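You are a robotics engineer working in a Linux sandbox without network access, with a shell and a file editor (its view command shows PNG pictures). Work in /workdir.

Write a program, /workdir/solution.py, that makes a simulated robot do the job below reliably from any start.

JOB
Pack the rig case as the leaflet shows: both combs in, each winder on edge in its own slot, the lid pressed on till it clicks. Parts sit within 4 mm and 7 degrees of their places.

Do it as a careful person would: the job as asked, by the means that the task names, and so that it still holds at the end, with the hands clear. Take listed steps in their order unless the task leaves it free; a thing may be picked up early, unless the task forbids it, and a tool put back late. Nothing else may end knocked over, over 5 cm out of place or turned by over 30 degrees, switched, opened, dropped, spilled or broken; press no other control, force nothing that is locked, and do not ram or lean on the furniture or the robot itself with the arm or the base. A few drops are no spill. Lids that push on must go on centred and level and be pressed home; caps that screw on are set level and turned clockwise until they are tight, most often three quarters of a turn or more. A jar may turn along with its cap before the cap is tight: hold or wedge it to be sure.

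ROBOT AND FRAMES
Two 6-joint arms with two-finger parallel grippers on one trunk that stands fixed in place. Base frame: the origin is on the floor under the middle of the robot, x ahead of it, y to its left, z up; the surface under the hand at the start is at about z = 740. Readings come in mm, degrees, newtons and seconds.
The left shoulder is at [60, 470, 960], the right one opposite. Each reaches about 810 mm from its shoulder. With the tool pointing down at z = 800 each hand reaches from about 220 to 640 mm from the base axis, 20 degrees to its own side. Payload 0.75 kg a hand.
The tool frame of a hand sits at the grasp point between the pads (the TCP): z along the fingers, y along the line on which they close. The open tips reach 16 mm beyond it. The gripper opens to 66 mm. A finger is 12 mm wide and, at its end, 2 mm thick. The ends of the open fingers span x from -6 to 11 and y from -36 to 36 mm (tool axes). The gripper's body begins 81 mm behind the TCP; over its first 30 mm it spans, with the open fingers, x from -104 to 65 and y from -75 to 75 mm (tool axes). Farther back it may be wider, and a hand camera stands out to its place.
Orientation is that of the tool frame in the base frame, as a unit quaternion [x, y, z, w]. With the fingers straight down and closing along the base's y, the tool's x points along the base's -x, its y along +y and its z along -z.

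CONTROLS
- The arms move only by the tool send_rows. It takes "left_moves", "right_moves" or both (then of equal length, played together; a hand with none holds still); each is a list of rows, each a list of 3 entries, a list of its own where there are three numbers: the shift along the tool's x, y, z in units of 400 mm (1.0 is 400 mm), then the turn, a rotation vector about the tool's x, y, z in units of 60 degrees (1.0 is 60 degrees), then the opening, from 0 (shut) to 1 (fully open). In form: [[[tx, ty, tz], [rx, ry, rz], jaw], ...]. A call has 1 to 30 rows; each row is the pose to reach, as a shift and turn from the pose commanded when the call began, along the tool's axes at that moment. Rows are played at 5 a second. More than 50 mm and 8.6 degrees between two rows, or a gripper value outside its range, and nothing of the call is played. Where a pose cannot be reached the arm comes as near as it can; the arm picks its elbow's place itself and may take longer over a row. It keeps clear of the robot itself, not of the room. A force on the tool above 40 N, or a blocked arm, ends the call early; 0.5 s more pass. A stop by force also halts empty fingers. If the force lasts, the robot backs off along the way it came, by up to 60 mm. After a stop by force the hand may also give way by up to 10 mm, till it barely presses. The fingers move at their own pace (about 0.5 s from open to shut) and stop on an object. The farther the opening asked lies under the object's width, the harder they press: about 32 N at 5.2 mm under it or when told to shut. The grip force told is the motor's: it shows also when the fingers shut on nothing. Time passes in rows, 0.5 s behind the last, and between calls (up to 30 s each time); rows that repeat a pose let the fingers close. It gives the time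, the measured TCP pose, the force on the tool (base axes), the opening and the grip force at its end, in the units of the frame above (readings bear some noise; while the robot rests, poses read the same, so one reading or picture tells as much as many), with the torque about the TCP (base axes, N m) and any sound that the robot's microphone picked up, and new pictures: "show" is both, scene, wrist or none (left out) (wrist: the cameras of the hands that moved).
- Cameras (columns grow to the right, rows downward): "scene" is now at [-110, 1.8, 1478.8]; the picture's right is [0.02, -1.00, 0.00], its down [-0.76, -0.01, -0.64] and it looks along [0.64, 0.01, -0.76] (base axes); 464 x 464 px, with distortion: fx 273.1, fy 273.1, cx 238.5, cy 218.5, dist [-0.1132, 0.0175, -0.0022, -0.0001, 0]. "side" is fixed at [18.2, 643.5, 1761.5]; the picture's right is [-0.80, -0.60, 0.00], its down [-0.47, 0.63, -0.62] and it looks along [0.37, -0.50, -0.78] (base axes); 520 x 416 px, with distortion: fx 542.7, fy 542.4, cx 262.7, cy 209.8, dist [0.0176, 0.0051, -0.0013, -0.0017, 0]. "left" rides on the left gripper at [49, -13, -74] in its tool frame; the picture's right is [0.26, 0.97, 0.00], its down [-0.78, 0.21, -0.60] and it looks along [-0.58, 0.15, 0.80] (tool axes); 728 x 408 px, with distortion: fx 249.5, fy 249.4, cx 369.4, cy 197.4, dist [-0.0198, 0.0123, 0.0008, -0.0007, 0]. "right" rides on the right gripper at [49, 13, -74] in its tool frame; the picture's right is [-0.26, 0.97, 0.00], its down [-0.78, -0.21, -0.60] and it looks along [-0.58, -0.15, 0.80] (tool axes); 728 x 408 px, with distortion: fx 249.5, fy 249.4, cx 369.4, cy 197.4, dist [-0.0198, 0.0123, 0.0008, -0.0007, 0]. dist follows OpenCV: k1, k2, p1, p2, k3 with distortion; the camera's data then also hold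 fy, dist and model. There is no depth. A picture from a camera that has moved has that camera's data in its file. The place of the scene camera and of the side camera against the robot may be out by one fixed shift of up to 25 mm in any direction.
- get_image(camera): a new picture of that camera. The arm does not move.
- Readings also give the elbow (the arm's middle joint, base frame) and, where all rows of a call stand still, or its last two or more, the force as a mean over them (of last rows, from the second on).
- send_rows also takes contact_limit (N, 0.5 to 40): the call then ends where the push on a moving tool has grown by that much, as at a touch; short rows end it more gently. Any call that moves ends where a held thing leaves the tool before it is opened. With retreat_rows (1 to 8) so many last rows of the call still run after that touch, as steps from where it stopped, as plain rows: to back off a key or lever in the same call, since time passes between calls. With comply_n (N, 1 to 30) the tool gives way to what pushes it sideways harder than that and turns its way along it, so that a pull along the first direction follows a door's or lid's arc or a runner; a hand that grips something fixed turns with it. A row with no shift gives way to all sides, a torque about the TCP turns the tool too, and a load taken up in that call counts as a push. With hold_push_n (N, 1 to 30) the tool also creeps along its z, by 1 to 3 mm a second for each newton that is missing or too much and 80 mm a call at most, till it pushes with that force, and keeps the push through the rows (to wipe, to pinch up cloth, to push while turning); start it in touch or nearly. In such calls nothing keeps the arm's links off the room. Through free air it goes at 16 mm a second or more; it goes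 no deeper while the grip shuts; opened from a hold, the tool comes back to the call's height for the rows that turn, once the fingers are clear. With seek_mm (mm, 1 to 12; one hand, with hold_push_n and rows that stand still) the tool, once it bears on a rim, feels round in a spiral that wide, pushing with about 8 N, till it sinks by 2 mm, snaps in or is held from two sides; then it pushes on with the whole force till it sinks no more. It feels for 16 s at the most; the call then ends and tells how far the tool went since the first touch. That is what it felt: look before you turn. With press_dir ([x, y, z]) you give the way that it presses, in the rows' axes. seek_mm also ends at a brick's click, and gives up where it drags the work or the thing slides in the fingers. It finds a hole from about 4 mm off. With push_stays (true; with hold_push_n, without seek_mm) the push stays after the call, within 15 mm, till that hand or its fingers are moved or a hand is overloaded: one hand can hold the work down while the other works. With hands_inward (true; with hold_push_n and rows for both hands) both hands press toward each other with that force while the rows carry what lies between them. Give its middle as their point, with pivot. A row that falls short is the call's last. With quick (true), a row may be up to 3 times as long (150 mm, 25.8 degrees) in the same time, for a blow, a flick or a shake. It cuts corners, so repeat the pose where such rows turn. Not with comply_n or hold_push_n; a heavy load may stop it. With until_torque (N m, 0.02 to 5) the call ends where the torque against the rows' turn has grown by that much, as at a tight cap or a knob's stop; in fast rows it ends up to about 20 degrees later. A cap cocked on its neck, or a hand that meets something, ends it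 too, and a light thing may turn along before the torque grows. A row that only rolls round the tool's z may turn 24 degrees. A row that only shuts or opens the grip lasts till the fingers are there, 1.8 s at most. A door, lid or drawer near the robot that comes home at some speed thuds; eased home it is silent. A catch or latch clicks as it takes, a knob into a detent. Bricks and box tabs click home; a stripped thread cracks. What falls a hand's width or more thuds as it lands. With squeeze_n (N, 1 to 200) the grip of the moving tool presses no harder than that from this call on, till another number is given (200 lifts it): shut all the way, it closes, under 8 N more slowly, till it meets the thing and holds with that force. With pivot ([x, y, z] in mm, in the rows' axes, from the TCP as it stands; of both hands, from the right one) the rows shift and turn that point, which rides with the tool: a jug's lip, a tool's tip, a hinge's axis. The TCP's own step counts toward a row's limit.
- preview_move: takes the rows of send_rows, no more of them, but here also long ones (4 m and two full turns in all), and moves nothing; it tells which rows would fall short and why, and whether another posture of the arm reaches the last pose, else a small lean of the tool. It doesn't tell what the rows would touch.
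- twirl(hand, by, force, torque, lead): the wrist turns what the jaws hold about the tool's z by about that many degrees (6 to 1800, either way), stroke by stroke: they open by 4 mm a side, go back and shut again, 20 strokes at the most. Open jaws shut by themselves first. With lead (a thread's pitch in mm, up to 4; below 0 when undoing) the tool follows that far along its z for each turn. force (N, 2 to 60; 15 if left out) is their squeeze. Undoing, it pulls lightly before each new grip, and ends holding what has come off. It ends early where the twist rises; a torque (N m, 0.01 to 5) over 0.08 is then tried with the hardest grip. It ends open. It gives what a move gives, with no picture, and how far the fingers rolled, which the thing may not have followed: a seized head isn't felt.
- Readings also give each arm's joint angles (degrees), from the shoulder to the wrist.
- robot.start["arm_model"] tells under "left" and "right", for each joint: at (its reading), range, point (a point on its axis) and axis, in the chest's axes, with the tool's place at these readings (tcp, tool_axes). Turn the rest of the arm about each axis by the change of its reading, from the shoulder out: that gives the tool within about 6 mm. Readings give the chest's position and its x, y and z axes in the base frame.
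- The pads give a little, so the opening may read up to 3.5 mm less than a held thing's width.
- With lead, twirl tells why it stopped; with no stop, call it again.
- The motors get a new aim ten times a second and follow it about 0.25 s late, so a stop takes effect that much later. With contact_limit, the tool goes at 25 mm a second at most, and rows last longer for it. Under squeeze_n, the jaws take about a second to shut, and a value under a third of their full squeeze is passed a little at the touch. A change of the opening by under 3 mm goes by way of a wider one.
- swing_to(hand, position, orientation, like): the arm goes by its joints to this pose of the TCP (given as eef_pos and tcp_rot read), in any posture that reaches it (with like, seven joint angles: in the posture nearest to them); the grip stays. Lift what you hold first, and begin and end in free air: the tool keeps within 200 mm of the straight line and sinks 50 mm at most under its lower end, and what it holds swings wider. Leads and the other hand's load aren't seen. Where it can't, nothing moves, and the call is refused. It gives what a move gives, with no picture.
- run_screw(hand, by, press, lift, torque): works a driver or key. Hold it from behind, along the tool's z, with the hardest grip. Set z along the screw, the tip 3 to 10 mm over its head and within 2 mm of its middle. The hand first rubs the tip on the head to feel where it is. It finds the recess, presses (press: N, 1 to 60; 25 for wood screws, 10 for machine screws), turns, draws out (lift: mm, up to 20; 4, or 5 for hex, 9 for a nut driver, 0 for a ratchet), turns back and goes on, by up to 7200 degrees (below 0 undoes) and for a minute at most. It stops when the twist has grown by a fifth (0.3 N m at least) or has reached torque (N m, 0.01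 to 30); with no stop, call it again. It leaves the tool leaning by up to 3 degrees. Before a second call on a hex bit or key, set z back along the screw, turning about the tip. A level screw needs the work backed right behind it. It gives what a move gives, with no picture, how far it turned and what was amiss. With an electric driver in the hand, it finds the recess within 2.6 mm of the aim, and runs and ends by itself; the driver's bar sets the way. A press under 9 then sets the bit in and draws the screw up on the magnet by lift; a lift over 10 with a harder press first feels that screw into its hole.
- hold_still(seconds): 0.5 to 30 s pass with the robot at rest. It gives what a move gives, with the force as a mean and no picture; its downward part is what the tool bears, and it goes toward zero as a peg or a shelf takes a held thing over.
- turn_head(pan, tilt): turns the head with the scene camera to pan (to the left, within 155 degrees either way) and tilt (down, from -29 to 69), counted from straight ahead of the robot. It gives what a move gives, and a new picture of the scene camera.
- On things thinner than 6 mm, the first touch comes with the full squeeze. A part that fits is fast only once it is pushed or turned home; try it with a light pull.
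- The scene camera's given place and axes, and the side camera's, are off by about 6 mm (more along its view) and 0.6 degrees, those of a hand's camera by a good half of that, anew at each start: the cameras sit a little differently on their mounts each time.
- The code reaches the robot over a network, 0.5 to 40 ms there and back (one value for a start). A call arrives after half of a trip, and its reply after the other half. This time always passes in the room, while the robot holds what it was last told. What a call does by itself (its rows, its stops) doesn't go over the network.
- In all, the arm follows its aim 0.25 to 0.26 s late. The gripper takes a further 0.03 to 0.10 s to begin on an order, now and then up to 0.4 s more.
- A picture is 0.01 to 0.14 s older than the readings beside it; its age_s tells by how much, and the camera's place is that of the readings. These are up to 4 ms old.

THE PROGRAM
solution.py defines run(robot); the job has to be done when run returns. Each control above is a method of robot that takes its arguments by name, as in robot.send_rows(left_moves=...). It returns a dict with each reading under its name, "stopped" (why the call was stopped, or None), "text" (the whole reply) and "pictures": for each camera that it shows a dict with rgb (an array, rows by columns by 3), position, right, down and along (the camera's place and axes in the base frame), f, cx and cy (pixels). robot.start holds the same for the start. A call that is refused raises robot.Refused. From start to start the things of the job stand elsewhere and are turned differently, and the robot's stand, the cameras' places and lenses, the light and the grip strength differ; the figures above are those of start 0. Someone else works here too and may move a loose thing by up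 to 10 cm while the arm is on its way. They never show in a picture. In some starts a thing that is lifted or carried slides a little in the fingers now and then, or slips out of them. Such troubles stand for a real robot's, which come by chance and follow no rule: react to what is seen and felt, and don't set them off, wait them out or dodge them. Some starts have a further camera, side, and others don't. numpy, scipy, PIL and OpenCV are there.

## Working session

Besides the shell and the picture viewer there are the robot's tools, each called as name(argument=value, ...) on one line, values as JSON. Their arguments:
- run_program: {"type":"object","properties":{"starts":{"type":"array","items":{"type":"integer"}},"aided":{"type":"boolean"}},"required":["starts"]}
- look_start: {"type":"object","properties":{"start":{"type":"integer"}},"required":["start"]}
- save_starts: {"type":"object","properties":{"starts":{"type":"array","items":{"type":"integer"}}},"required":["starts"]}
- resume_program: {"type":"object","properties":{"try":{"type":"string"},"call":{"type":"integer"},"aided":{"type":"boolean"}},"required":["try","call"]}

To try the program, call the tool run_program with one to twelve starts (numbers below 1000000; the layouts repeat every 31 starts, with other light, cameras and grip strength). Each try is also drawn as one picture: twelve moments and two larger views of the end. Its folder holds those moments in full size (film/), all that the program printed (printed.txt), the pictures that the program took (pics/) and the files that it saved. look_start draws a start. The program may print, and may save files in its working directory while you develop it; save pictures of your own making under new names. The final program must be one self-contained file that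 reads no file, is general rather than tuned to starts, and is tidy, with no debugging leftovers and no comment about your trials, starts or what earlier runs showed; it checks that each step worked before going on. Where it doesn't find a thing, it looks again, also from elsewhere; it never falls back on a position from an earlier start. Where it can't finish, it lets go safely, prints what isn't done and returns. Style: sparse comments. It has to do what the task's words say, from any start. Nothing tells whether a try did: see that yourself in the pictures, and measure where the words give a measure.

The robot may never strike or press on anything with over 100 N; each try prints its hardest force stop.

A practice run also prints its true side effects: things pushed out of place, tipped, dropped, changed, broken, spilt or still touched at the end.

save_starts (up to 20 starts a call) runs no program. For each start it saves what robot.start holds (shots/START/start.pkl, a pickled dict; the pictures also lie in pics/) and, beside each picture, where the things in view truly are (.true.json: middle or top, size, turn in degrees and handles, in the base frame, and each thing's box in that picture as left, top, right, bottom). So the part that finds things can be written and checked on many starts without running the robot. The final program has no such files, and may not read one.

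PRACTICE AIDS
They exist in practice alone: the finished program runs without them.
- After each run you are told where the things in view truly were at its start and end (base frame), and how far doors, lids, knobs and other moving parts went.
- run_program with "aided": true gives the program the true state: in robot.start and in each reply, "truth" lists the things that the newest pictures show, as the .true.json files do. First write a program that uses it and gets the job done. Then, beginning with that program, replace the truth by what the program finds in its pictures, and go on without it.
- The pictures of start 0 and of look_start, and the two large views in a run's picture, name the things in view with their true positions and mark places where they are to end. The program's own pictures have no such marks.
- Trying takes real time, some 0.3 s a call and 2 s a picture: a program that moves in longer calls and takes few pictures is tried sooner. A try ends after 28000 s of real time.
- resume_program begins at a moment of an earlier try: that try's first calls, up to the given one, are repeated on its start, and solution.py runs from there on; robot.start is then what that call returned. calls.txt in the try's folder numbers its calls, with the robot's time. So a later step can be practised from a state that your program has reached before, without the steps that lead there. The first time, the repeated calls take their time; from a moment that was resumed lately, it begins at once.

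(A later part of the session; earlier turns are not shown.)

```bash
cd /workdir && cat src/c_fingers.py src/d_kit.py src/e_arm.py
```

```text
# ---------------------------------------------------------------- the gripper

TIP = np.array([3., 0, 15.6])
PAD = TIP - 5 * EZ
WIDE = 66.
DOWN = turn(EY, 180)
HOUSINGS = [((-38, 38), (-75, 75), (-110, -81)), ((-34, 34), (-34, 34), (-235, -110)),
            ((-110, -34), (-24, 24), (-155, -102)), ((38, 57), (-24, 24), (-90, -69)),
            ((57, 66), (-24, 24), (-92, -81))]


def finger_edges(width):
    """The outline of both fingers as their own camera sees it, in the tool's frame."""
    points, along, change = [], [], []
    back, front = np.array([-1.75, width / 2 - .06, 15.55]), np.array([7.86, width / 2 - .06, 15.5])
    inner, outer, thick = np.array([-.356, .098, -1]), np.array([.206, .421, -1]), 2.7 * EY
    for side in SIDES:
        for a, b, n in ((back + 55 * inner, back + 3 * inner, 30),
                        (.85 * back + .15 * front, .15 * back + .85 * front, 8),
                        (front + thick + 2 * outer, front + thick + 26 * outer, 20)):
            points.append(np.linspace(a, b, n) * [1, side, 1])
            along.append(np.tile(unit(b - a) * [1, side, 1], (n, 1)))
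            change.append(np.tile(side * EX, (n, 1)))
    return Edges(np.vstack(points), np.vstack(along), np.vstack(change))


def finger_hulls(width):
    """Convex pieces that cover the fingers; each row is a level z with its x and y spans."""
    blade = [(15.8, -2, 8.2, 0, 2.9), (-55, -27, 23, 6.8, 32.5)]
    knuckle = [(-22, 0, 16, 4, 18), (-42, 0, 26, 6, 26), (-55, 0, 27, 7.5, 29), (-80, -29, 22, 8.6, 34)]
    return [np.array([(x, side * (width / 2 + y), z) for z, *s in piece for x in s[:2] for y in s[2:]])
            for piece in (blade, knuckle) for side in SIDES]


def finger_points(width):
    shares = np.array([0, .07, .14, .22, .32, .45, .6, .8, 1])[:, None, None]
    return np.vstack([(hull[:4] + shares * (hull[4:] - hull[:4])).reshape(-1, 3) for hull in finger_hulls(width)[:2]])


HOUSING_POINTS = np.vstack([lattice(*np.transpose(spans), (25, 25, 200)) for spans in HOUSINGS])
HAND_CORNERS = np.vstack([lattice(*np.transpose(spans)) for spans in HOUSINGS])


def hand_distance(points, width):
    """How far sets of points in the tool's frame keep from the hand; the housings count as 10 mm larger."""
    fingers = finger_points(width).reshape(2, -1, 4, 3)
    slices = np.concatenate([fingers[:, :-1:2], fingers[:, 2::2]], 2).reshape(-1, 8, 3)
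    lo = np.vstack([slices.min(1), np.array(HOUSINGS)[..., 0] - 10])
    hi = np.vstack([slices.max(1), np.array(HOUSINGS)[..., 1] + 10])
    return np.min([norm(points - np.clip(points, a, b)) for a, b in zip(lo, hi)], (0, -1))


# ---------------------------------------------------------------- the kit

COLOURS = ('red', 'orange', 'yellow', 'green', 'blue')
TABLE_HEIGHT = 740.
TABLE_EDGE = -225.
BOARD_THICKNESS = 12.
BAY = {'long': 45.65, 'short': -68.85}
SLOT_PITCH = 26.
CASE_FLOOR, CASE_FLANGE, CASE_RIM = 4., 18., 24.
COMB_BASE = 3.
PLAY = np.array([1.3, 1.4, .15, .08 * DEG, .08 * DEG, .6 * DEG])
RIMS = {'comb': (20, 12), 'long': (17, 14), 'short': (14,), 'lid': (6,)}
SHEET = Shape([box((0, 2), (-210, 210), (0, 297), 'paper')], 2.)
SHEET_LEAN = pose(4 * EZ) @ turn(EY, 29)
STRIPES = {'long': (-134, -61), 'short': (-187, -143)}
FIRST_STRIPE, STRIPE_PITCH = 35., 15.4


def board_shape():
    """The board with its racks and stops; its origin lies under the middle of the case."""
    boxes = [box((TABLE_EDGE, 700), (-650, 750), (-40, -BOARD_THICKNESS), 'table'),
             box((-185, 135), (-390, 390), (-.4, 0), 'board'),
             box((-184.9, 134.9), (-389.9, 389.9), (-BOARD_THICKNESS, -.4), 'block')]
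    for s in SIDES:
        boxes += [box((-25 + s * 155.3, -25 + s * 154.1), (-385.3, 385.3), (-.1, .02), 'line'),
                  box((-180.3, 130.3), (s * 385.3, s * 384.1), (-.1, .02), 'line'),
                  box((-44.8, 44.8), (s * 116.6, s * 124.5), (0, 7.7), 'block')]
        boxes += [box((s * 73.5, s * 81.4), (y - 19.9, y + 19.9), (0, 7.7), 'block') for y in (-80, 80)]
        boxes += [box((x + 46 * k + s * 6.2, x + 46 * k + s * 13.7), (y - 21.8, y + 21.8), (0, 7.7), 'block')
                  for k in range(5) for x, y in ((-125, 312.5), (-91, 190.2))]
    return Shape(boxes)


def on_board(points, margin=0):
    return (abs(points[..., :2] + [25, 0]) < np.array([160, 390]) + margin).all(-1)


def case_shape():
    boxes = [box((-70, 70), (-113, 113), (0, CASE_FLOOR), 'mat'), box((-71, 71), (-25, -22), (0, 20), 'case')]
    for s in SIDES:
        boxes += [box((s * 72.3, s * 70), (-115.2, 115.2), (0, CASE_RIM), 'case'),
                  box((-72.3, 72.3), (s * 115.2, s * 113), (0, CASE_RIM), 'case'),
                  box((s * 76.45, s * 71), (-119.5, 119.5), (15, 17.7), 'case'),
                  box((-76.45, 76.45), (s * 119.5, s * 114), (15, 17.7), 'case')]
        boxes += [box((s * 70, s * 64.05), (y + t * 15.5, y + t * 18.5), (1, 15.9), 'rib')
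                  for t in SIDES for y in BAY.values()]
    return Shape(boxes)


def winder_shape(half, colour):
    rails = [box((-half, half), (-4.45, 4.45), (s * 15, s * 6.8), colour) for s in SIDES]
    return Shape(rails + [box((3.3 - half, half - 3.3), (-4.45, 4.45), (-6.8, 6.8), colour)], 1.)


def comb_shape():
    ends = [-69.4] + [k * SLOT_PITCH + s * 5.55 for k in range(-2, 3) for s in SIDES] + [69.4]
    teeth = [box(ends[i:i + 2], (-14.85, 14.85), (-5.6, 8.2), 'comb') for i in range(0, 12, 2)]
    slots = [box(ends[i:i + 2], (-14.7, 14.7), (-5.7, -5.55), 'slot') for i in range(1, 11, 2)]
    return Shape(teeth + slots + [box((-69.4, 69.4), (-14.85, 14.85), (-8.5, -5.6), 'comb')], 1.)


def lid_shape():
    boxes = [box((s * 43.9, s * 34.7), (-4.5, 4.5), (-1.5, 15.5), 'blue') for s in SIDES]
    boxes += [box((-44.5, 44.5), (-5.75, 5.75), (15.5, 23.2), 'blue'),
              box((-119.8, 119.8), (-76.5, 76.5), (-25, -1.5), 'pane')]
    for s in SIDES:
        boxes += [box((-117.3, 117.3), (s * 74.05, s * 74), (-25, -5), 'pane'),
                  box((s * 117.35, s * 117.3), (-74, 74), (-25, -5), 'pane')]
    return Shape(boxes, 1.)


def leaflet_shape():
    """Steps that cover the leaning leaflet; the origin is the middle of its foot."""
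    return Shape([box((12 * k, 200), (-212, 212), (0, 24 * (k + 1)), 'paper') for k in range(11)], 50.)


class Thing:
    """A loose part: x runs along it, z is up when it stands as it is packed."""

    def __init__(self, kind, colour):
        self.kind, self.colour = kind, colour
        self.winder = kind in BAY
        self.name = f'{kind} {colour} winder' if self.winder else kind
        if self.winder:
            self.shape = winder_shape(64.64 if kind == 'long' else 41.2, colour)
        else:
            self.shape = {'comb': comb_shape, 'lid': lid_shape, 'case': case_shape}[kind]()
        self.half = -self.shape.extent[0]
        self.handle = self.shape.hi[2] if kind == 'lid' else self.half
        self.hull = lattice(*self.shape.extent, (8, 12, 50))
        painted = self.shape.paint == PAINT[colour]
        self.patch = lattice(self.shape.lo[painted].min(0), self.shape.hi[painted].max(0))
        self.pose = self.base = self.seat = None
        self.packed = False

    @property
    def body(self):
        return self.shape, self.pose

    @property
    def home(self):
        return self.base.pose @ self.seat if self.base else np.eye(4)

    @property
    def foot(self):
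        return apply(self.pose, -self.half[2] * np.sign(self.pose[2, 2]) * EZ)

    def face(self, up=EZ):
        """Which long face looks most toward `up`, in quarter turns about x from the top."""
        return int(np.argmax([(self.pose @ turn(EX, 90 * k))[:3, 2] @ up for k in range(4)]))

    def likes(self, T):
        """The poses in which the part looks as it does at T."""
        turns = [np.eye(4), turn(EZ, 180)] + [turn(EX, 180), turn(EY, 180)] * self.winder
        return T @ np.array(turns)

    def hinders(self, comb):
        """Whether this part lies in a loose comb or in its place."""
        if comb.packed or self.packed or self.pose is None:
            return False
        zones = [(comb.home, (5, 5, 25))] + [(comb.pose, 1)] * (comb.pose is not None)
        return any((abs(apply(inv(T) @ self.pose, self.hull)) < comb.half + margin).all(1).any() for T, margin in zones)

    def check_seat(self):
        """Notes and tells whether the part was last seen in its place."""
        self.packed = False
        if self.pose is not None and self.base.packed:
            self.pose = min(self.likes(self.pose), key=lambda like: apart(like, self.home)[1])
            mm, degrees = ([2.6, 3.2, 3.5], 4.5) if self.winder else (2.5, 2)
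            self.packed = norm(gap(self.home, self.pose)[:3] / mm) < 1 and apart(self.pose, self.home)[1] < degrees
        return self.packed


class Terrain:
    """A height map of bodies, one cell a millimetre."""

    CORNER, CELLS = np.array([-320, -620]), np.array([760, 1240])

    def __init__(self, bodies):
        heights = np.full(self.CELLS, -BOARD_THICKNESS, np.float32)
        boxes = [apply(T, lattice(lo, hi)) for shape, T in bodies for lo, hi in zip(shape.lo, shape.hi)]
        for corners in sorted(boxes, key=lambda c: c[:, 2].max()):
            hull = cv2.convexHull(np.round(corners[:, :2] - self.CORNER)[:, ::-1].astype(np.int32))
            cv2.fillConvexPoly(heights, hull, corners[:, 2].max())
        self.maps = {0: heights}

    def height(self, points, radius=0):
        if radius not in self.maps:
            self.maps[radius] = cv2.dilate(self.maps[0], disc(radius))
        cells = np.clip(points[..., :2] - self.CORNER + .5, 0, self.CELLS - 1).astype(int)
        return self.maps[radius][cells[..., 0], cells[..., 1]]

    def depth(self, points, radius, above=0.):
        """How deep the points reach into the terrain, were it wider by `radius` and higher by `above`."""
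        return np.maximum((self.height(points, radius) + above - points[..., 2]).max(-1), 0)

    def settled(self, thing):
        """The part's pose, let down onto the terrain if it hangs in the air."""
        hull = apply(thing.pose, thing.hull)
        air = (hull[:, 2] - self.height(hull, 1)).min()
        return shifted(thing.pose, -air * EZ) if air > 4 else thing.pose

    def crowding(self, tools, width):
        """A cost for each tool pose that grows as the hand comes close to things."""
        fingers, housing = apply(tools, finger_points(width)), apply(tools, HOUSING_POINTS)
        return (4 * self.depth(fingers, 1) + .3 * np.minimum(self.depth(fingers, 4), 8)
                + 4 * self.depth(housing, 8, 6) + .15 * np.minimum(self.depth(housing, 16, 16), 20))


# ---------------------------------------------------------------- an arm

class Setback(Exception):
    """A step did not work; the part has to be looked at and tried anew."""


class Arm:
    """One arm: its readings, its last command, and a running estimate of where its tool truly is.

    The estimate's state is a shift (3), joint offsets (6), a twist of the tool (6) and a local rest (6)."""

    BODY_FRONT = 163.
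    LOCAL = spread(.7, .15)
    JITTER = spread(.15, .05)
    SAG = np.array([0, 0, .25, 0, .05, 0]) * DEG
    FRICTION = np.array([.13, 1.3, .38, .14, .24, .22]) * DEG
    BOUNDS = np.array([[-120, -60, 26, -115, 13, -170], [120, 69, 160, 115, 120, 170]]) * DEG
    COMFORT = np.array([[-100, -40, 48, -85, 28, -160], [100, 61, 140, 85, 108, 160]]) * DEG

    def __init__(self, start, name):
        self.name = name
        self.side = 1 if name == 'left' else -1
        self.kin = Kinematics(start['arm_model'][name], np.array(start['chest position'], float))
        self.read(start)
        self.aim, self.jaw, self.in_step = self.q.copy(), WIDE, False
        self.way = np.zeros(6)
        self.trim = np.zeros((2, 6))
        self.stand = np.eye(4)
        self.forget()
        self.mount = self.told_mount = inv(self.kin.forward(self.q)) @ View(start['pictures'][name]).pose
        self.mount_share, self.calibrated = 0., False
        self.load = self.grip = self.source = None
        self.mishaps = []

    def forget(self):
        deviations = np.r_[[15, 15, 5], np.array([1, .8, 1, 2, 2, 2]) * DEG, [.5] * 3, [.25 * DEG] * 3, np.zeros(6)]
        self.state, self.cov, self.anchor = np.zeros(21), np.diag(deviations ** 2), self.q.copy()
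        self.cov[15:, 15:] = self.LOCAL

    def read(self, reply):
        q = self.kin.angles(reply[self.name + '_joint angles'])
        told = pose(reply[self.name + '_eef_pos'], Rotation.from_quat(reply[self.name + '_tcp_rot']).as_matrix())
        J, rounding = self.kin.jacobian(q), (.04 * DEG) ** 2
        rest = gap(self.kin.forward(q), told)
        self.q = q + rounding * J.T @ np.linalg.solve(rounding * J @ J.T + spread(.07, .05), rest)
        self.width = reply[self.name + '_grip_width']
        self.force = np.array(reply[self.name + '_ft_force'])

    def memory(self, q):
        return np.exp(-norm((q - self.anchor) * [1, 1, 1, .5, .5, .3]) / (120 * DEG))

    def tool_at(self, q):
        x = self.state
        T = self.stand @ self.kin.forward(q + x[3:9]) @ pose(x[9:12], rot(x[12:15]))
        return nudged(shifted(T, x[:3]), x[15:] * self.memory(q))

    @property
    def tool(self):
        return self.tool_at(self.q)

    def rough_joints(self, tools):
        x = self.state
        return self.kin.inverse(inv(self.stand) @ pose(-x[:3]) @ tools @ inv(pose(x[9:12], rot(x[12:15])))) - x[3:9]

    def joints(self, tool):
        """The readings at which the tool truly has this pose."""
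        q = self.rough_joints(tool)
        if not np.isnan(q).any():
            q = self.rough_joints(nudged(tool, -self.state[15:] * self.memory(q)))
        if not ((q > self.BOUNDS[0] - 6 * DEG) & (q < self.BOUNDS[1] + 4 * DEG)).all():
            raise Setback('out of reach')
        return q

    def room(self, tools, points):
        """For each tool pose, how far these points of the hand stay in front of the robot's body."""
        return apply(inv(shifted(self.stand, self.state[:3])) @ tools, points)[..., 0].min(-1) - self.BODY_FRONT

    def strain(self, tools):
        """A cost for each tool pose: near the ends of the arm's range, the robot's body, or an earlier mishap."""
        q = self.rough_joints(tools)
        used = np.nan_to_num((q[..., None, :] - self.COMFORT) / (self.BOUNDS - self.COMFORT), nan=2).clip(0)
        room = self.room(tools, HAND_CORNERS)
        cost = np.where(used < 1, 4 * used ** 2, np.inf).sum((-1, -2))
        cost += np.where(room > 0, 10 * (1 - room / 20).clip(0) ** 2, np.inf)
        return cost + sum(3 * np.exp(-(norm(np.nan_to_num(q) - mishap) / (20 * DEG)) ** 2) for mishap in self.mishaps)

    def leanings(self, point):
        """Frames at a point, turned all round and leaning more and more toward this arm."""
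        sideways = unit(np.cross(point - apply(self.stand, self.kin.shoulder), EZ))
        return np.array([pose(point) @ turn(sideways, lean) @ turn(EZ, yaw)
                         for lean in range(0, 61, 10) for yaw in range(0, 360, 20)])

    def camera_prior(self, doubt):
        """Brings the estimate to the present posture; gives the camera's pose, its sensitivity and its covariance."""
        keep = self.memory(self.q)
        fade = np.r_[np.ones(15), np.full(6, keep)]
        self.state, self.cov, self.anchor = self.state * fade, self.cov * np.outer(fade, fade), self.q.copy()
        self.cov[15:, 15:] += (1 - keep ** 2 + doubt) * self.LOCAL
        tool, J = self.tool, self.kin.jacobian(self.q + self.state[3:9])
        camera = tool @ self.mount
        L = lever(camera[:3, 3] - tool[:3, 3])
        H = L @ np.c_[np.eye(6, 3), twice(self.stand) @ J, twice(tool), np.eye(6)]
        return camera, H, H @ self.cov @ H.T + L @ self.JITTER @ L.T

    def absorb(self, H, prior, fit):
        """Takes in a fit of the camera against the fixed scene."""
        blend = self.cov @ H.T @ np.linalg.inv(np.eye(6) + fit.info @ prior)
        self.state = self.state - blend @ fit.pull
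        cov = self.cov - blend @ fit.info @ H @ self.cov
        self.cov = (cov + cov.T) / 2

    def find_mount(self, view):
        """Places the camera on the hand by the outline of the fingers, if this picture shows it best so far."""
        view.pose = self.told_mount
        fit = view.fit(finger_edges(self.width).moved, view.pose[:3, 3], spread([2.8, 2.8, 4.8], .25, view.pose))
        if fit.share > max(self.mount_share, .6):
            mount = inv(fit.motion) @ view.pose
            if norm(gap(mount, self.mount)) > 1:
                self.forget()
            self.mount, self.mount_share = mount, fit.share

    def lag(self, q, way):
        """How far the joints rest from their command after last turning `way` (-1 to 1 each)."""
        lag = self.SAG - way * self.FRICTION + (1 - way) / 2 * self.trim[0] + (1 + way) / 2 * self.trim[1]
        reach = self.kin.upper * np.sin(q[1] + self.kin.bend) + self.kin.fore * np.sin(q[1] + q[2])
        lag[1] += .003 * DEG * reach
        return lag

    def astray(self, aim):
        """Whether the joints rest farther from a command than sag, friction and the push on the tool explain."""
        excess = (abs(self.q - aim - self.lag(self.q, np.zeros(6))) - self.FRICTION).clip(0)
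        return norm(excess) > (3 + .1 * abs(self.force[2])) * DEG

    def aims(self, path):
        """Commands, a row each, that make the readings follow a path in spite of sag and friction."""
        aims, before = [self.aim], self.q
        for q in path:
            self.way = np.clip(self.way + (q - before) / (self.FRICTION * .04 + .015 * DEG), -1, 1)
            aim = np.clip(q - self.lag(q, self.way), *(self.kin.limits + [.3 * DEG, -.3 * DEG]).T)
            aims += list(np.linspace(aims[-1], aim, int(self.strides(aims[-1], aim)) + 2)[1:])
            before = q
        return aims[1:]

    def shift_for(self, offset, point):
        """The shift of the command that moves a point of the hand by `offset`, given the joints' play."""
        J, offset = self.kin.jacobian(self.aim), offset @ self.stand[:3, :3]
        effect = (lever((point - self.tool[:3, 3]) @ self.stand[:3, :3]) @ J)[:3]
        extra = lattice((-4, -4, -4), (4, 4, 2), (.25, .25, 1))
        lead = self.way * self.FRICTION + (offset + extra) @ np.linalg.inv(J)[:, :3].T
        miss = (lead - np.clip(lead, -self.FRICTION, self.FRICTION)) @ effect.T - offset
        return offset + extra[np.argmin(miss ** 2 @ [1, 1, .15] + extra ** 2 @ [.015, .015, .03])]

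    def learn_lag(self, before, gain):
        turned = (self.q - before) * self.way
        surprise = np.clip(self.q - self.aim - self.lag(self.q, self.way), -.6 * DEG, .6 * DEG)
        for j in np.flatnonzero((abs(self.way) > .8) & (turned > -.05 * DEG)):
            k = int(self.way[j] > 0)
            self.trim[k, j] = np.clip(self.trim[k, j] + gain * surprise[j], -DEG, DEG)

    def rows(self, aims):
        start = inv(self.kin.forward(self.aim))
        steps = [start @ self.kin.forward(q) for q in aims]
        return [[np.round(T[:3, 3] / 400, 7).tolist(), np.round(rotvec(T) / (60 * DEG), 7).tolist(), self.jaw / WIDE]
                for T in steps]

    def strides(self, a, b):
        """The length of a move between two postures, in longest rows."""
        twist = self.kin.jacobian((a + b) / 2) @ (b - a)
        return max(norm(twist[:3]) / 48, norm(twist[3:]) / (8.3 * DEG), abs(b - a).max() / (12 * DEG))

    def paced(self, postures, pace):
        """A path from here through the postures at up to `pace` strides a row, easing in and out."""
        postures = np.array([self.q, *postures])
        marks = np.cumsum([0] + [self.strides(a, b) + 1e-6 for a, b in zip(postures, postures[1:])])
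        count = np.arange(1, marks[-1] / pace + 3)
        speed = np.minimum(np.minimum(count, count[::-1]) / 3, 1)
        at = np.cumsum(speed) / speed.sum() * marks[-1]
        return list(np.transpose([np.interp(at, marks, joint) for joint in postures.T]))

    def line(self, start, end):
        twist = gap(start, end)
        steps = int(norm(twist[:3]) / 6 + norm(twist[3:]) / (3 * DEG)) + 1
        return [self.joints(nudged(start, twist * (k + 1) / steps)) for k in range(steps)]

    def outline(self):
        """Points of the hand and of its load, in the tool's frame."""
        load = [apply(self.grip, self.load.hull)] if self.load else []
        return np.vstack([finger_points(self.width), HOUSING_POINTS, *load])
```

```bash
cd /workdir && cat src/f_cell.py src/h_plan.py
```

```text
# ---------------------------------------------------------------- moving and looking

class Cell:
    """The robot and what it knows of the table, in the frame of the board."""

    PARK = np.array([0, 0, 88, 0, 75, 0]) * DEG

    def __init__(self, robot):
        self.robot = robot
        self.arms = [Arm(robot.start, name) for name in ('left', 'right')]
        self.board, self.case = (board_shape(), np.eye(4)), Thing('case', 'case')
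        self.case.pose, self.case.packed = np.eye(4), True
        self.leaflet = None
        self.combs = [Thing('comb', 'comb') for _ in BAY]
        self.winders = [Thing(kind, colour) for kind in BAY for colour in COLOURS]
        self.lid = Thing('lid', 'blue')
        self.things = self.combs + self.winders + [self.lid]
        self.parked = set()
        self.clicked = False

    def other(self, arm):
        return self.arms[arm is self.arms[0]]

    def bodies(self, *without):
        return [self.board] + [t.body for t in [self.case] + self.things if t.pose is not None and t not in without]

    def terrain(self, *without):
        leaflet = [(leaflet_shape(), self.leaflet)] * (self.leaflet is not None)
        return Terrain(self.bodies(*without, *(arm.load for arm in self.arms)) + leaflet)

    def call(self, control, **arguments):
        try:
            reply = control(**arguments)
        except self.robot.Refused as refusal:
            raise Setback(str(refusal)) from refusal
        self.clicked |= any(sound in str(reply.get('heard')) for sound in ('snap', 'click'))
        for arm in self.arms:
            arm.read(reply)
            if arm.load:
                arm.load.pose = arm.tool @ arm.grip
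        return reply

    def conclude(self, arm, reply, aim):
        trouble = reply['stopped'] or arm.astray(aim) and 'the arm fell short'
        arm.aim = arm.q.copy() if trouble else aim
        arm.in_step &= not trouble and 'out of reach' not in reply['text']
        for hand in self.arms:
            if hand.load and hand.width < 4:
                hand.load.pose = None
                hand.load, trouble = None, 'slipped out of the fingers'
        if trouble:
            raise Setback(trouble)

    def swing(self, arm, q):
        """Moves by an absolute order, after which the commanded pose is known exactly."""
        T, arm.way = arm.kin.forward(q), np.sign(q - arm.q)
        reply = self.call(self.robot.swing_to, hand=arm.name, position=T[:3, 3].tolist(),
                          orientation=Rotation.from_matrix(T[:3, :3]).as_quat().tolist())
        arm.in_step = True
        self.conclude(arm, reply, q)

    def play(self, arm, aims, **options):
        for chunk in np.array_split(aims, (len(aims) + 20) // 21):
            reply = self.call(self.robot.send_rows, **{arm.name + '_moves': arm.rows(chunk)}, **options)
            self.conclude(arm, reply, chunk[-1])
        return reply

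    def move(self, arm, postures, pace=.8):
        before = arm.q
        self.play(arm, arm.aims(arm.paced(postures, pace)))
        arm.learn_lag(before, .25)

    def glide(self, arm, *tools, pace=.25):
        """Moves the tool through these poses along straight lines."""
        self.move(arm, [q for a, b in zip((arm.tool, *tools), tools) for q in arm.line(a, b)], pace)

    def shift(self, arm, shifts):
        """Shifts the command without turning it; the arm follows such rows more exactly."""
        aim, q, start = arm.aim, arm.q, arm.kin.forward(arm.aim)
        aims = arm.kin.inverse(np.array([shifted(start, offset) for offset in shifts]))
        if not (aims[:, 1] < arm.kin.limits[1, 1]).all():
            raise Setback('out of reach')
        self.play(arm, aims)
        asked, turned = arm.aim - aim, arm.q - q
        arm.way = np.clip(arm.way + (asked - turned) / arm.FRICTION + turned * (asked * turned > 0) / (.1 * DEG), -1, 1)

    def nudge(self, arm, offset, point):
        rows = int(np.clip(norm(offset) / 2, 2, 10))
        self.shift(arm, np.linspace(0, arm.shift_for(np.asarray(offset), point), rows + 1)[1:])

    def roll(self, arm, angle):
        """Turns the last joint alone, taking up its play."""
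        play, arm.way[5] = (np.sign(angle) - arm.way[5]) * arm.FRICTION[5], np.sign(angle)
        self.play(arm, [arm.aim + np.eye(6)[5] * (angle + play)])

    def wiggle(self, arm, radius, sink):
        phase = np.arange(1, 21) / 20
        size = radius * np.minimum(phase / .75, (1 - phase) / .25)
        self.shift(arm, np.c_[size * np.cos(21 * phase), size * np.sin(21 * phase), -sink * phase])

    def set_jaw(self, arm, width):
        arm.jaw = float(np.clip(width, 0, WIDE))
        self.play(arm, [arm.aim])

    def withdraw(self, arm, height=45):
        """Draws the open fingers up in their own plane."""
        across = arm.tool[:3, 1]
        self.glide(arm, shifted(arm.tool, height * unit(EZ - across * across[2])), pace=.3)

    def travel(self, arm, goal):
        """Moves by the joints to a posture, on the flattest arc that clears the table's things and the robot."""
        if not arm.in_step:
            self.swing(arm, arm.q - np.array([0, 4, 0, 0, 0, 0]) * DEG)
        terrain, outline = self.terrain(), arm.outline()
        share = np.linspace(0, 1, int(np.clip(2 * arm.strides(arm.q, goal), 4, 24)))[:, None]
        arcs = []
        for up, forth in itertools.product((0, 2, 5, 9, 14, 20), (0, 5, 11)):
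            bump = np.sin(np.pi * share).clip(0) ** .7 * DEG * np.array([0, -1.5 * up, up - forth, 0, .3 * up, 0])
            path = arm.q + share * (goal - arm.q) + bump
            tools = np.array([arm.tool_at(q) for q in path])
            depth = terrain.depth(apply(tools, outline), 16, 20) + (20 - arm.room(tools, outline)).clip(0)
            arcs.append((10 * (depth - np.interp(share[:, 0], (0, 1), depth[[0, -1]])).max() + up + 4 * forth, path))
        note('arc %d' % np.argmin([arc[0] for arc in arcs])) if np.argmin([arc[0] for arc in arcs]) % 3 else 0
        self.move(arm, cheapest(arcs)[1][1:])

    def park(self, arm):
        if arm not in self.parked:
            self.travel(arm, np.r_[self.PARK[:5], np.clip(arm.q[5], -2, 2)])
            self.parked.add(arm)

    def transit(self, arm, tool):
        """Brings the tool over the table; the other arm makes way unless it holds something."""
        goal = arm.joints(tool)
        if not self.other(arm).load:
            self.park(self.other(arm))
        self.parked.discard(arm)
        self.travel(arm, goal)

    def inspect(self, target, distance, arms, spent=(), toward=EZ):
        """Looks at a point from as near `toward` as is handy, and from none of the places `spent`."""
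        terrain, options = self.terrain(), []
        for arm in arms:
            eyes = arm.leanings(target) @ pose(distance * EZ)
            tools = eyes @ DOWN @ turn(EY, 16) @ pose(-arm.mount[:3, 3])
            way = np.nan_to_num(abs(arm.rough_joints(tools) - arm.q)).max(1)
            cost = arm.strain(tools) + 16 * (1 - eyes[:, :3, 2] @ toward) + way / 2 + (arm in self.parked)
            cost += terrain.depth(apply(tools, arm.outline()), 16, 30)
            cost += sum(4 * np.exp(-(norm(eyes[:, :3, 3] - place) / 60) ** 2) for place in spent)
            options.append((cost.min(), arm, tools[cost.argmin()]))
        cost, arm, tool = cheapest(options)
        if cost > 40:
            raise Setback('no view of that place')
        arm.jaw = WIDE
        self.transit(arm, tool)
        return self.look(arm)

    def look(self, arm):
        """Takes a picture with the hand's camera and corrects the arm's estimate by it."""
        view = View(self.play(arm, [arm.aim], show='wrist')['pictures'][arm.name])
        if not arm.calibrated:
            arm.find_mount(view)
        view.pose = arm.tool @ arm.mount
        for hand in self.arms:
            for hull in finger_hulls(hand.width) + list(HAND_CORNERS.reshape(-1, 8, 3)) * (hand is not arm):
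                view.hide(apply(hand.tool, hull))
        fixed, loose = self.bodies()[:2], self.bodies()[2:]
        for doubt in (0, 30):
            view.pose, H, prior = arm.camera_prior(doubt)
            fit = view.locate(fixed, loose, prior, wide=np.trace(prior) > 6)
            view.located = fit.share > .55 and fit.matched > 40
            if view.located:
                arm.absorb(H, prior, fit)
                break
        view.pose = arm.tool @ arm.mount
        if arm.load:
            arm.load.pose = arm.tool @ arm.grip
        return view

    def follow(self, view, thing, cov, rivals=(), least=.5):
        """Corrects a part's pose by a picture, also trying the poses `rivals`; tells whether the part was there."""
        others = self.bodies(thing)

        def best(fit, poses):
            return max([fit] + [view.track((thing.shape, T), others, cov) for T in poses],
                       key=lambda rival: rival.evidence * (1.2 if rival is fit else 1))

        fit = best(view.track(thing.body, others, cov), rivals)
        if thing.colour in COLOURS:
            offset, unexplained = view.slide(thing, fit.pose, others)
            if unexplained > (15 if thing.winder else 30):
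                return False
            if norm(offset) > 3:
                fit = view.track((thing.shape, fit.pose @ pose(offset)), others, cov)
        elif thing.kind == 'comb' and not thing.packed and all(thing is not arm.load for arm in self.arms):
            if view.belies(thing, fit.pose):
                fit = view.track((thing.shape, fit.pose @ turn(EX, 180)), others, cov)
            if fit.share < .85 and view.sees(apply(fit.pose, thing.patch)).mean() > .7:
                fit = best(fit, [fit.pose @ pose(side * SLOT_PITCH * EX) for side in SIDES])
        found = fit.share > least and fit.matched > 20
        if found:
            thing.pose = fit.pose
        return found

    def follow_case(self, view):
        """Corrects the case and the combs in it, within the play that their stops leave them."""
        for thing in [self.case] + [comb for comb in self.combs if comb.packed]:
            self.follow(view, thing, np.diag((.6 * PLAY) ** 2))
            thing.pose = nudged(thing.home, np.clip(gap(thing.home, thing.pose), -PLAY, PLAY))

    def confirm(self, view, thing):
        """Tells whether a picture shows the part right down in its place."""
        play = ([2, .7, .2], [.5, .3, 1]) if thing.winder else ([.6, .6, .2], [.1, .1, .4])
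        fit = view.track((thing.shape, thing.home), self.bodies(thing), spread(*play, thing.home))
        note('confirm %s %d %.2f' % (thing.name, fit.matched, fit.share))
        if fit.share > .7 and fit.matched > 30:
            thing.pose = fit.pose
            return thing.check_seat()
        return False

    def follow_load(self, arm, view, rivals=()):
        """Corrects where the load sits; a winder held by its faces can only slide and swivel in the pads' plane."""
        thing, pad = arm.load, arm.tool @ pose(PAD + .2 * arm.side * EY)
        snug = spread([2, .3, 2], [.8, 3, 1], pad)
        attempts = [(snug, .5), (9 * snug, .6), (snug, .33)]
        if thing.winder and arm.width < 15:
            held = inv(pad) @ thing.pose
            held = pose(R=rot(np.cross(held[:3, 1], EY) * np.sign(held[1, 1]))) @ held
            held[1, 3] = 0
            thing.pose = pad @ held
            rivals = [pad @ turn(EY, 10 * side) @ held for side in SIDES]
            attempts[0] = spread([3.5, .14, 3.5], [.45, 6, .35], pad), .33
        L = lever(gap(pad, thing.pose)[:3])
        if not any(self.follow(view, thing, L @ cov @ L.T, rivals, least) for cov, least in attempts):
            raise Setback('not seen in the hand')
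        arm.grip = inv(arm.tool) @ thing.pose


# ---------------------------------------------------------------- choosing a grasp

Plan = collections.namedtuple('Plan', 'cost arm face grasp span held purpose goal')
HOVER = 55.


def girth(thing, face):
    """Half the width between the fingers and half the height, for a grasp from that face."""
    return thing.handle[[2, 1] if face % 2 else [1, 2]]


def grasps(thing, face):
    """Tool poses in the part's frame that take it from that face, and their costs."""
    length, top = thing.handle[0], girth(thing, face)[1]
    offsets = [-39, -13, 13, 39] if thing.kind == 'comb' else [x for x in range(-48, 49, 12) if abs(x) < length - 12]
    tools, costs = [], []
    for flip, pitch, offset, shallow in itertools.product((0, 180), range(-48, 49, 8), offsets, (0, 4)):
        lowest = (TIP - PAD)[2] * np.cos(pitch * DEG) + 5 * abs(np.sin(pitch * DEG))
        height = max(top - 7, lowest + 1.2 - top) + shallow
        if height - lowest < top - 6:
            tools.append(turn(EX, 90 * face) @ turn(EZ, flip) @ pose((offset, 0, height)) @ DOWN
                         @ turn(EY, pitch) @ pose(-PAD))
            wanted = .55 * length * np.sign(pitch + .1) * (face % 2)
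            costs.append(((pitch - 20) / 24) ** 2 + ((offset - wanted) / (18 if thing.winder else 12)) ** 2 + shallow)
    return np.array(tools), np.array(costs)


def pick_costs(arm, thing, T, face, tools, terrain):
    """For each grasp the cheapest way to make it, askew if the arm is too short for a square one."""
    width, top = girth(thing, face)
    U = turn(EX, 90 * face)
    pads = np.tile(np.eye(4), (len(tools), 1, 1))
    pads[:, :3, 3] = tools[:, :3] @ np.r_[PAD, 1]
    best, made, spans = np.full(len(tools), np.inf), tools.copy(), np.zeros(len(tools))
    resting = terrain.depth(apply(T, thing.hull), 4) + 3
    skews = [(((roll * width / 10) ** 2 / min(top, 12) + (yaw / 7) ** 2), roll, yaw)
             for roll in range(-30, 31, 5) for yaw in range(-48, 49, 8) if width * abs(np.sin(roll * DEG)) < .35 * top]
    for penalty, roll, yaw in sorted(skews):
        lift = (width + 5) * abs(np.sin(roll * DEG)) * (top < 10)
        span = (2 * width + 10 * abs(np.sin(yaw * DEG))) / np.cos(yaw * DEG)
        local = pads @ U @ pose(lift * EZ) @ turn(EZ, yaw) @ turn(EX, roll) @ inv(U) @ np.linalg.inv(pads) @ tools
        world = T @ local
        cost = penalty + np.maximum(arm.strain(world), arm.strain(shifted(world, HOVER * EZ)) / 2)
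        hopeful = np.flatnonzero(cost < best)
        swung = apply(world[hopeful] @ np.linalg.inv(tools[hopeful]), thing.hull)
        cost[hopeful] += terrain.crowding(world[hopeful], span + 10) + (terrain.depth(swung, 4) - resting).clip(0) / 2
        better = cost < best
        best[better], made[better], spans[better] = cost[better], local[better], span
    return best, made, spans


def goal_costs(arm, thing, face, tools, goals, penalties, terrain=None):
    """For each grasp the cheapest of the part's goal poses, and its cost."""
    world = goals[:, None] @ tools
    cost = penalties[:, None] + np.maximum(arm.strain(world), arm.strain(shifted(world, HOVER * EZ)) / 2)
    cost[world[..., 2, 2] > -.4] = np.inf
    if terrain:
        cost[np.isfinite(cost)] += terrain.crowding(world[np.isfinite(cost)], 2 * girth(thing, face)[0] + 6)
    return cost.min(0), goals[cost.argmin(0)]


def homes(thing):
    """The part's packed poses with their costs; a winder may go into its slot leaning a little."""
    foot, scale = -thing.half[2] * EZ * .5, 3 if thing.winder else .8
    options = [(like, (lean / scale) ** 2) for lean in range(-12, 13, 2)
               for like in thing.likes(thing.home @ about(foot, turn(EX, lean)))]
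    return tuple(np.array(column) for column in zip(*options))


def free_spots(thing, face, terrain, otherwise):
    """Poses with that face up on empty parts of the board; if there is none, the pose `otherwise`."""
    stance = turn(EZ, 90) @ turn(EX, -90 * face)
    hull = apply(stance, thing.hull)
    places = lattice((-145, -330), (95, 330), (15, 30)) @ np.eye(2, 3) - hull[:, 2].min() * EZ
    free = terrain.height(places[:, None] + hull, 20).max(1) < 1
    free &= terrain.height(places[:, None] + 1.2 * hull.clip(-70, 70)).min(1) > -1
    return np.array([pose(place) @ turn(EZ, yaw) @ stance for place in places[free] for yaw in (0, 180)] or [otherwise])


def plan_move(cell, thing, giver=None):
    """The best next move for a part: home, or first onto the board, into the other hand, or along the table."""
    terrain, plans = cell.terrain(thing), []
    face = thing.face(EZ - EY * giver.side if giver else EZ)
    upright = face % 2 == 0 if thing.winder else face == 0
    tools, base = grasps(thing, face)
    spots = free_spots(thing, face, terrain, giver.source if giver else thing.pose)
    onward = norm(spots[:, :3, 3] - thing.pose[:3, 3]) / 300 + (5 if upright or giver else 15)
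    homeward = upright and thing.base.packed
    homing = {arm: goal_costs(arm, thing, face, tools, *homes(thing), terrain) for arm in cell.arms if homeward}
    if homeward:
        onward += np.min([(arm.strain(spots[:, None] @ tools) + base + homing[arm][0]).min(1) for arm in homing], 0)
    for arm in cell.arms:
        if arm is giver:
            continue
        cost, made, spans = pick_costs(arm, thing, thing.pose, face, tools, terrain)
        if giver:
            hand = np.vstack([finger_points(2 * girth(thing, face)[0] + 16), HOUSING_POINTS])
            room = hand_distance(apply(inv(giver.tool) @ thing.pose @ made, hand), giver.width + 10)
            cost += (10 - room).clip(0) ** 2
        routes = {'aside': goal_costs(arm, thing, face, tools, spots, onward)}
        if homeward:
            routes['home'] = homing[arm]
        elif not (upright or giver):
            routes['pass'] = pass_costs(arm, thing, face, tools, terrain)
        for purpose, (ending, goals) in routes.items():
            k = np.argmin(base + cost + ending)
            plans.append(Plan(base[k] + cost[k] + ending[k], arm, face, made[k], spans[k], tools[k], purpose, goals[k]))
    if not giver and girth(thing, face)[1] < 10 and cheapest(plans).cost > 20:
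        plans += drag_plans(cell, thing, face, terrain)
    best = cheapest(plans)
    if best.cost > 150:
        raise Setback('no grasp in reach')
    return best


def pass_costs(arm, thing, face, tools, terrain):
    """As goal_costs, for holding the part out between the arms with its next face and a free end toward the other."""
    place = pose((*apply(arm.stand, 390 * EX)[:2], 85)) @ turn(EX, -45 * arm.side)
    goals = np.array([place @ turn(EZ, yaw) @ turn(EX, -90 * face) for yaw in (0, 180)])
    bottom_offered = (goals[:, 2, 2] < 0) * (2 if thing.winder or face == 2 else 40)
    cost, goals = goal_costs(arm, thing, face, tools, goals, bottom_offered, terrain)
    covered = apply(tools, PAD - np.outer([15, 70], EZ))[..., 0]
    free_end = thing.half[0] + np.maximum(covered.min(1), -covered.max(1))
    return cost + (48 - free_end).clip(0) ** 2 / 2, goals


def drag_plans(cell, thing, face, terrain):
    """Ways to slide a flat part under a fingertip to where it can be grasped."""
    (tools, base), top = grasps(thing, face), girth(thing, face)[1]
    level = turn(EZ, heading(thing.pose[:3, 0])) @ turn(EX, -90 * face)
    core = thing.hull * (1 - [8, 1, 4] / thing.half)
    lying, along = apply(thing.pose, core), thing.pose[:3, 0]
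    xs = np.unique(np.clip(thing.pose[0, 3] + np.array([-25, -12, -6, 0, 6, 12, 20, 35]), TABLE_EDGE + 12, 205))
    for x, dy in itertools.product(xs, (0, -40, 40, -100, 100, -170, 170, -250, 250)):
        goal = shifted(level, (x, thing.pose[1, 3] + dy, 0))
        ground = terrain.height(apply(goal, core))
        goal[2, 3] = ground.max() + top
        offset = gap(thing.pose, goal)[:3]
        swept = lying + np.linspace(0, offset * [1, 1, 0], 30)[:, None]
        free = terrain.depth(swept, 0).max() < terrain.depth(lying, 0) + 1 and abs(goal[1, 3]) < 410 - thing.half[0]
        if free and np.ptp(ground) < 1 and norm(offset[:2]) > 3 * max(1, -offset[2]):
            cost = min((pick_costs(arm, thing, goal, face, tools, terrain)[0] + base).min() for arm in cell.arms)
            ahead, downhill = np.clip(offset @ along / 300, -.35, .35), -5 * along[2]
            spot = thing.pose[:3, 3] + along * thing.half[0] * np.clip(ahead + downhill, -.55, .55) + top * EZ
            effort, arm, tool = plan_touch(cell, terrain, spot, -10 * EZ, offset - 10 * EZ)
            grasp = inv(thing.pose) @ tool
            cost += 8 - min(12 * abs(downhill), 9) + norm(offset) / 50 + effort / 2
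            yield Plan(cost, arm, face, grasp, 0, grasp, 'drag', goal)


def plan_aside(cell, arm):
    """A free place on the board for what the hand holds; if need be, setting it down swivels it in the fingers."""
    thing, terrain, options = arm.load, cell.terrain(), []
    face = thing.face(-arm.tool[:3, 2])
    spots = free_spots(thing, face, terrain, arm.source)
    way = norm(spots[:, :3, 3] - thing.pose[:3, 3]) / 100 - 2 * spots[:, :3, 0] @ thing.pose[:3, 0]
    for swivel in range(-24, 25, 8):
        tools = spots @ inv(about(PAD, turn(EY, swivel)) @ arm.grip)
        cost = way + arm.strain(tools) + terrain.crowding(tools, arm.width + 6) + abs(swivel)
        options.append((cost.min(), tools[cost.argmin()] @ arm.grip))
    cost, goal = cheapest(options)
    if not np.isfinite(cost):
        raise Setback('no free place in reach')
    return goal


def plan_touch(cell, terrain, spot, *ways):
    """The cost, the arm and the pose of its shut fingers on a point, from where they can push these ways."""
    options = []
    for arm in cell.arms:
        tools = arm.leanings(spot) @ DOWN @ pose(-TIP)
        tools[:, :3, 3] += tools[:, :3, 0] * np.clip(30 * tools[:, 2, :1], -5, 5)
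        cost = sum(arm.strain(shifted(tools, way)) for way in (HOVER * EZ, *ways)) + 8 * (1 + tools[:, 2, 2])
        cost += terrain.crowding(shifted(tools, 2 * EZ), 0) + 4 * abs(tools[:, 2, 1]) + .5 * (arm in cell.parked)
        options.append((cost.min(), arm, tools[cost.argmin()]))
    return cheapest(options)
```

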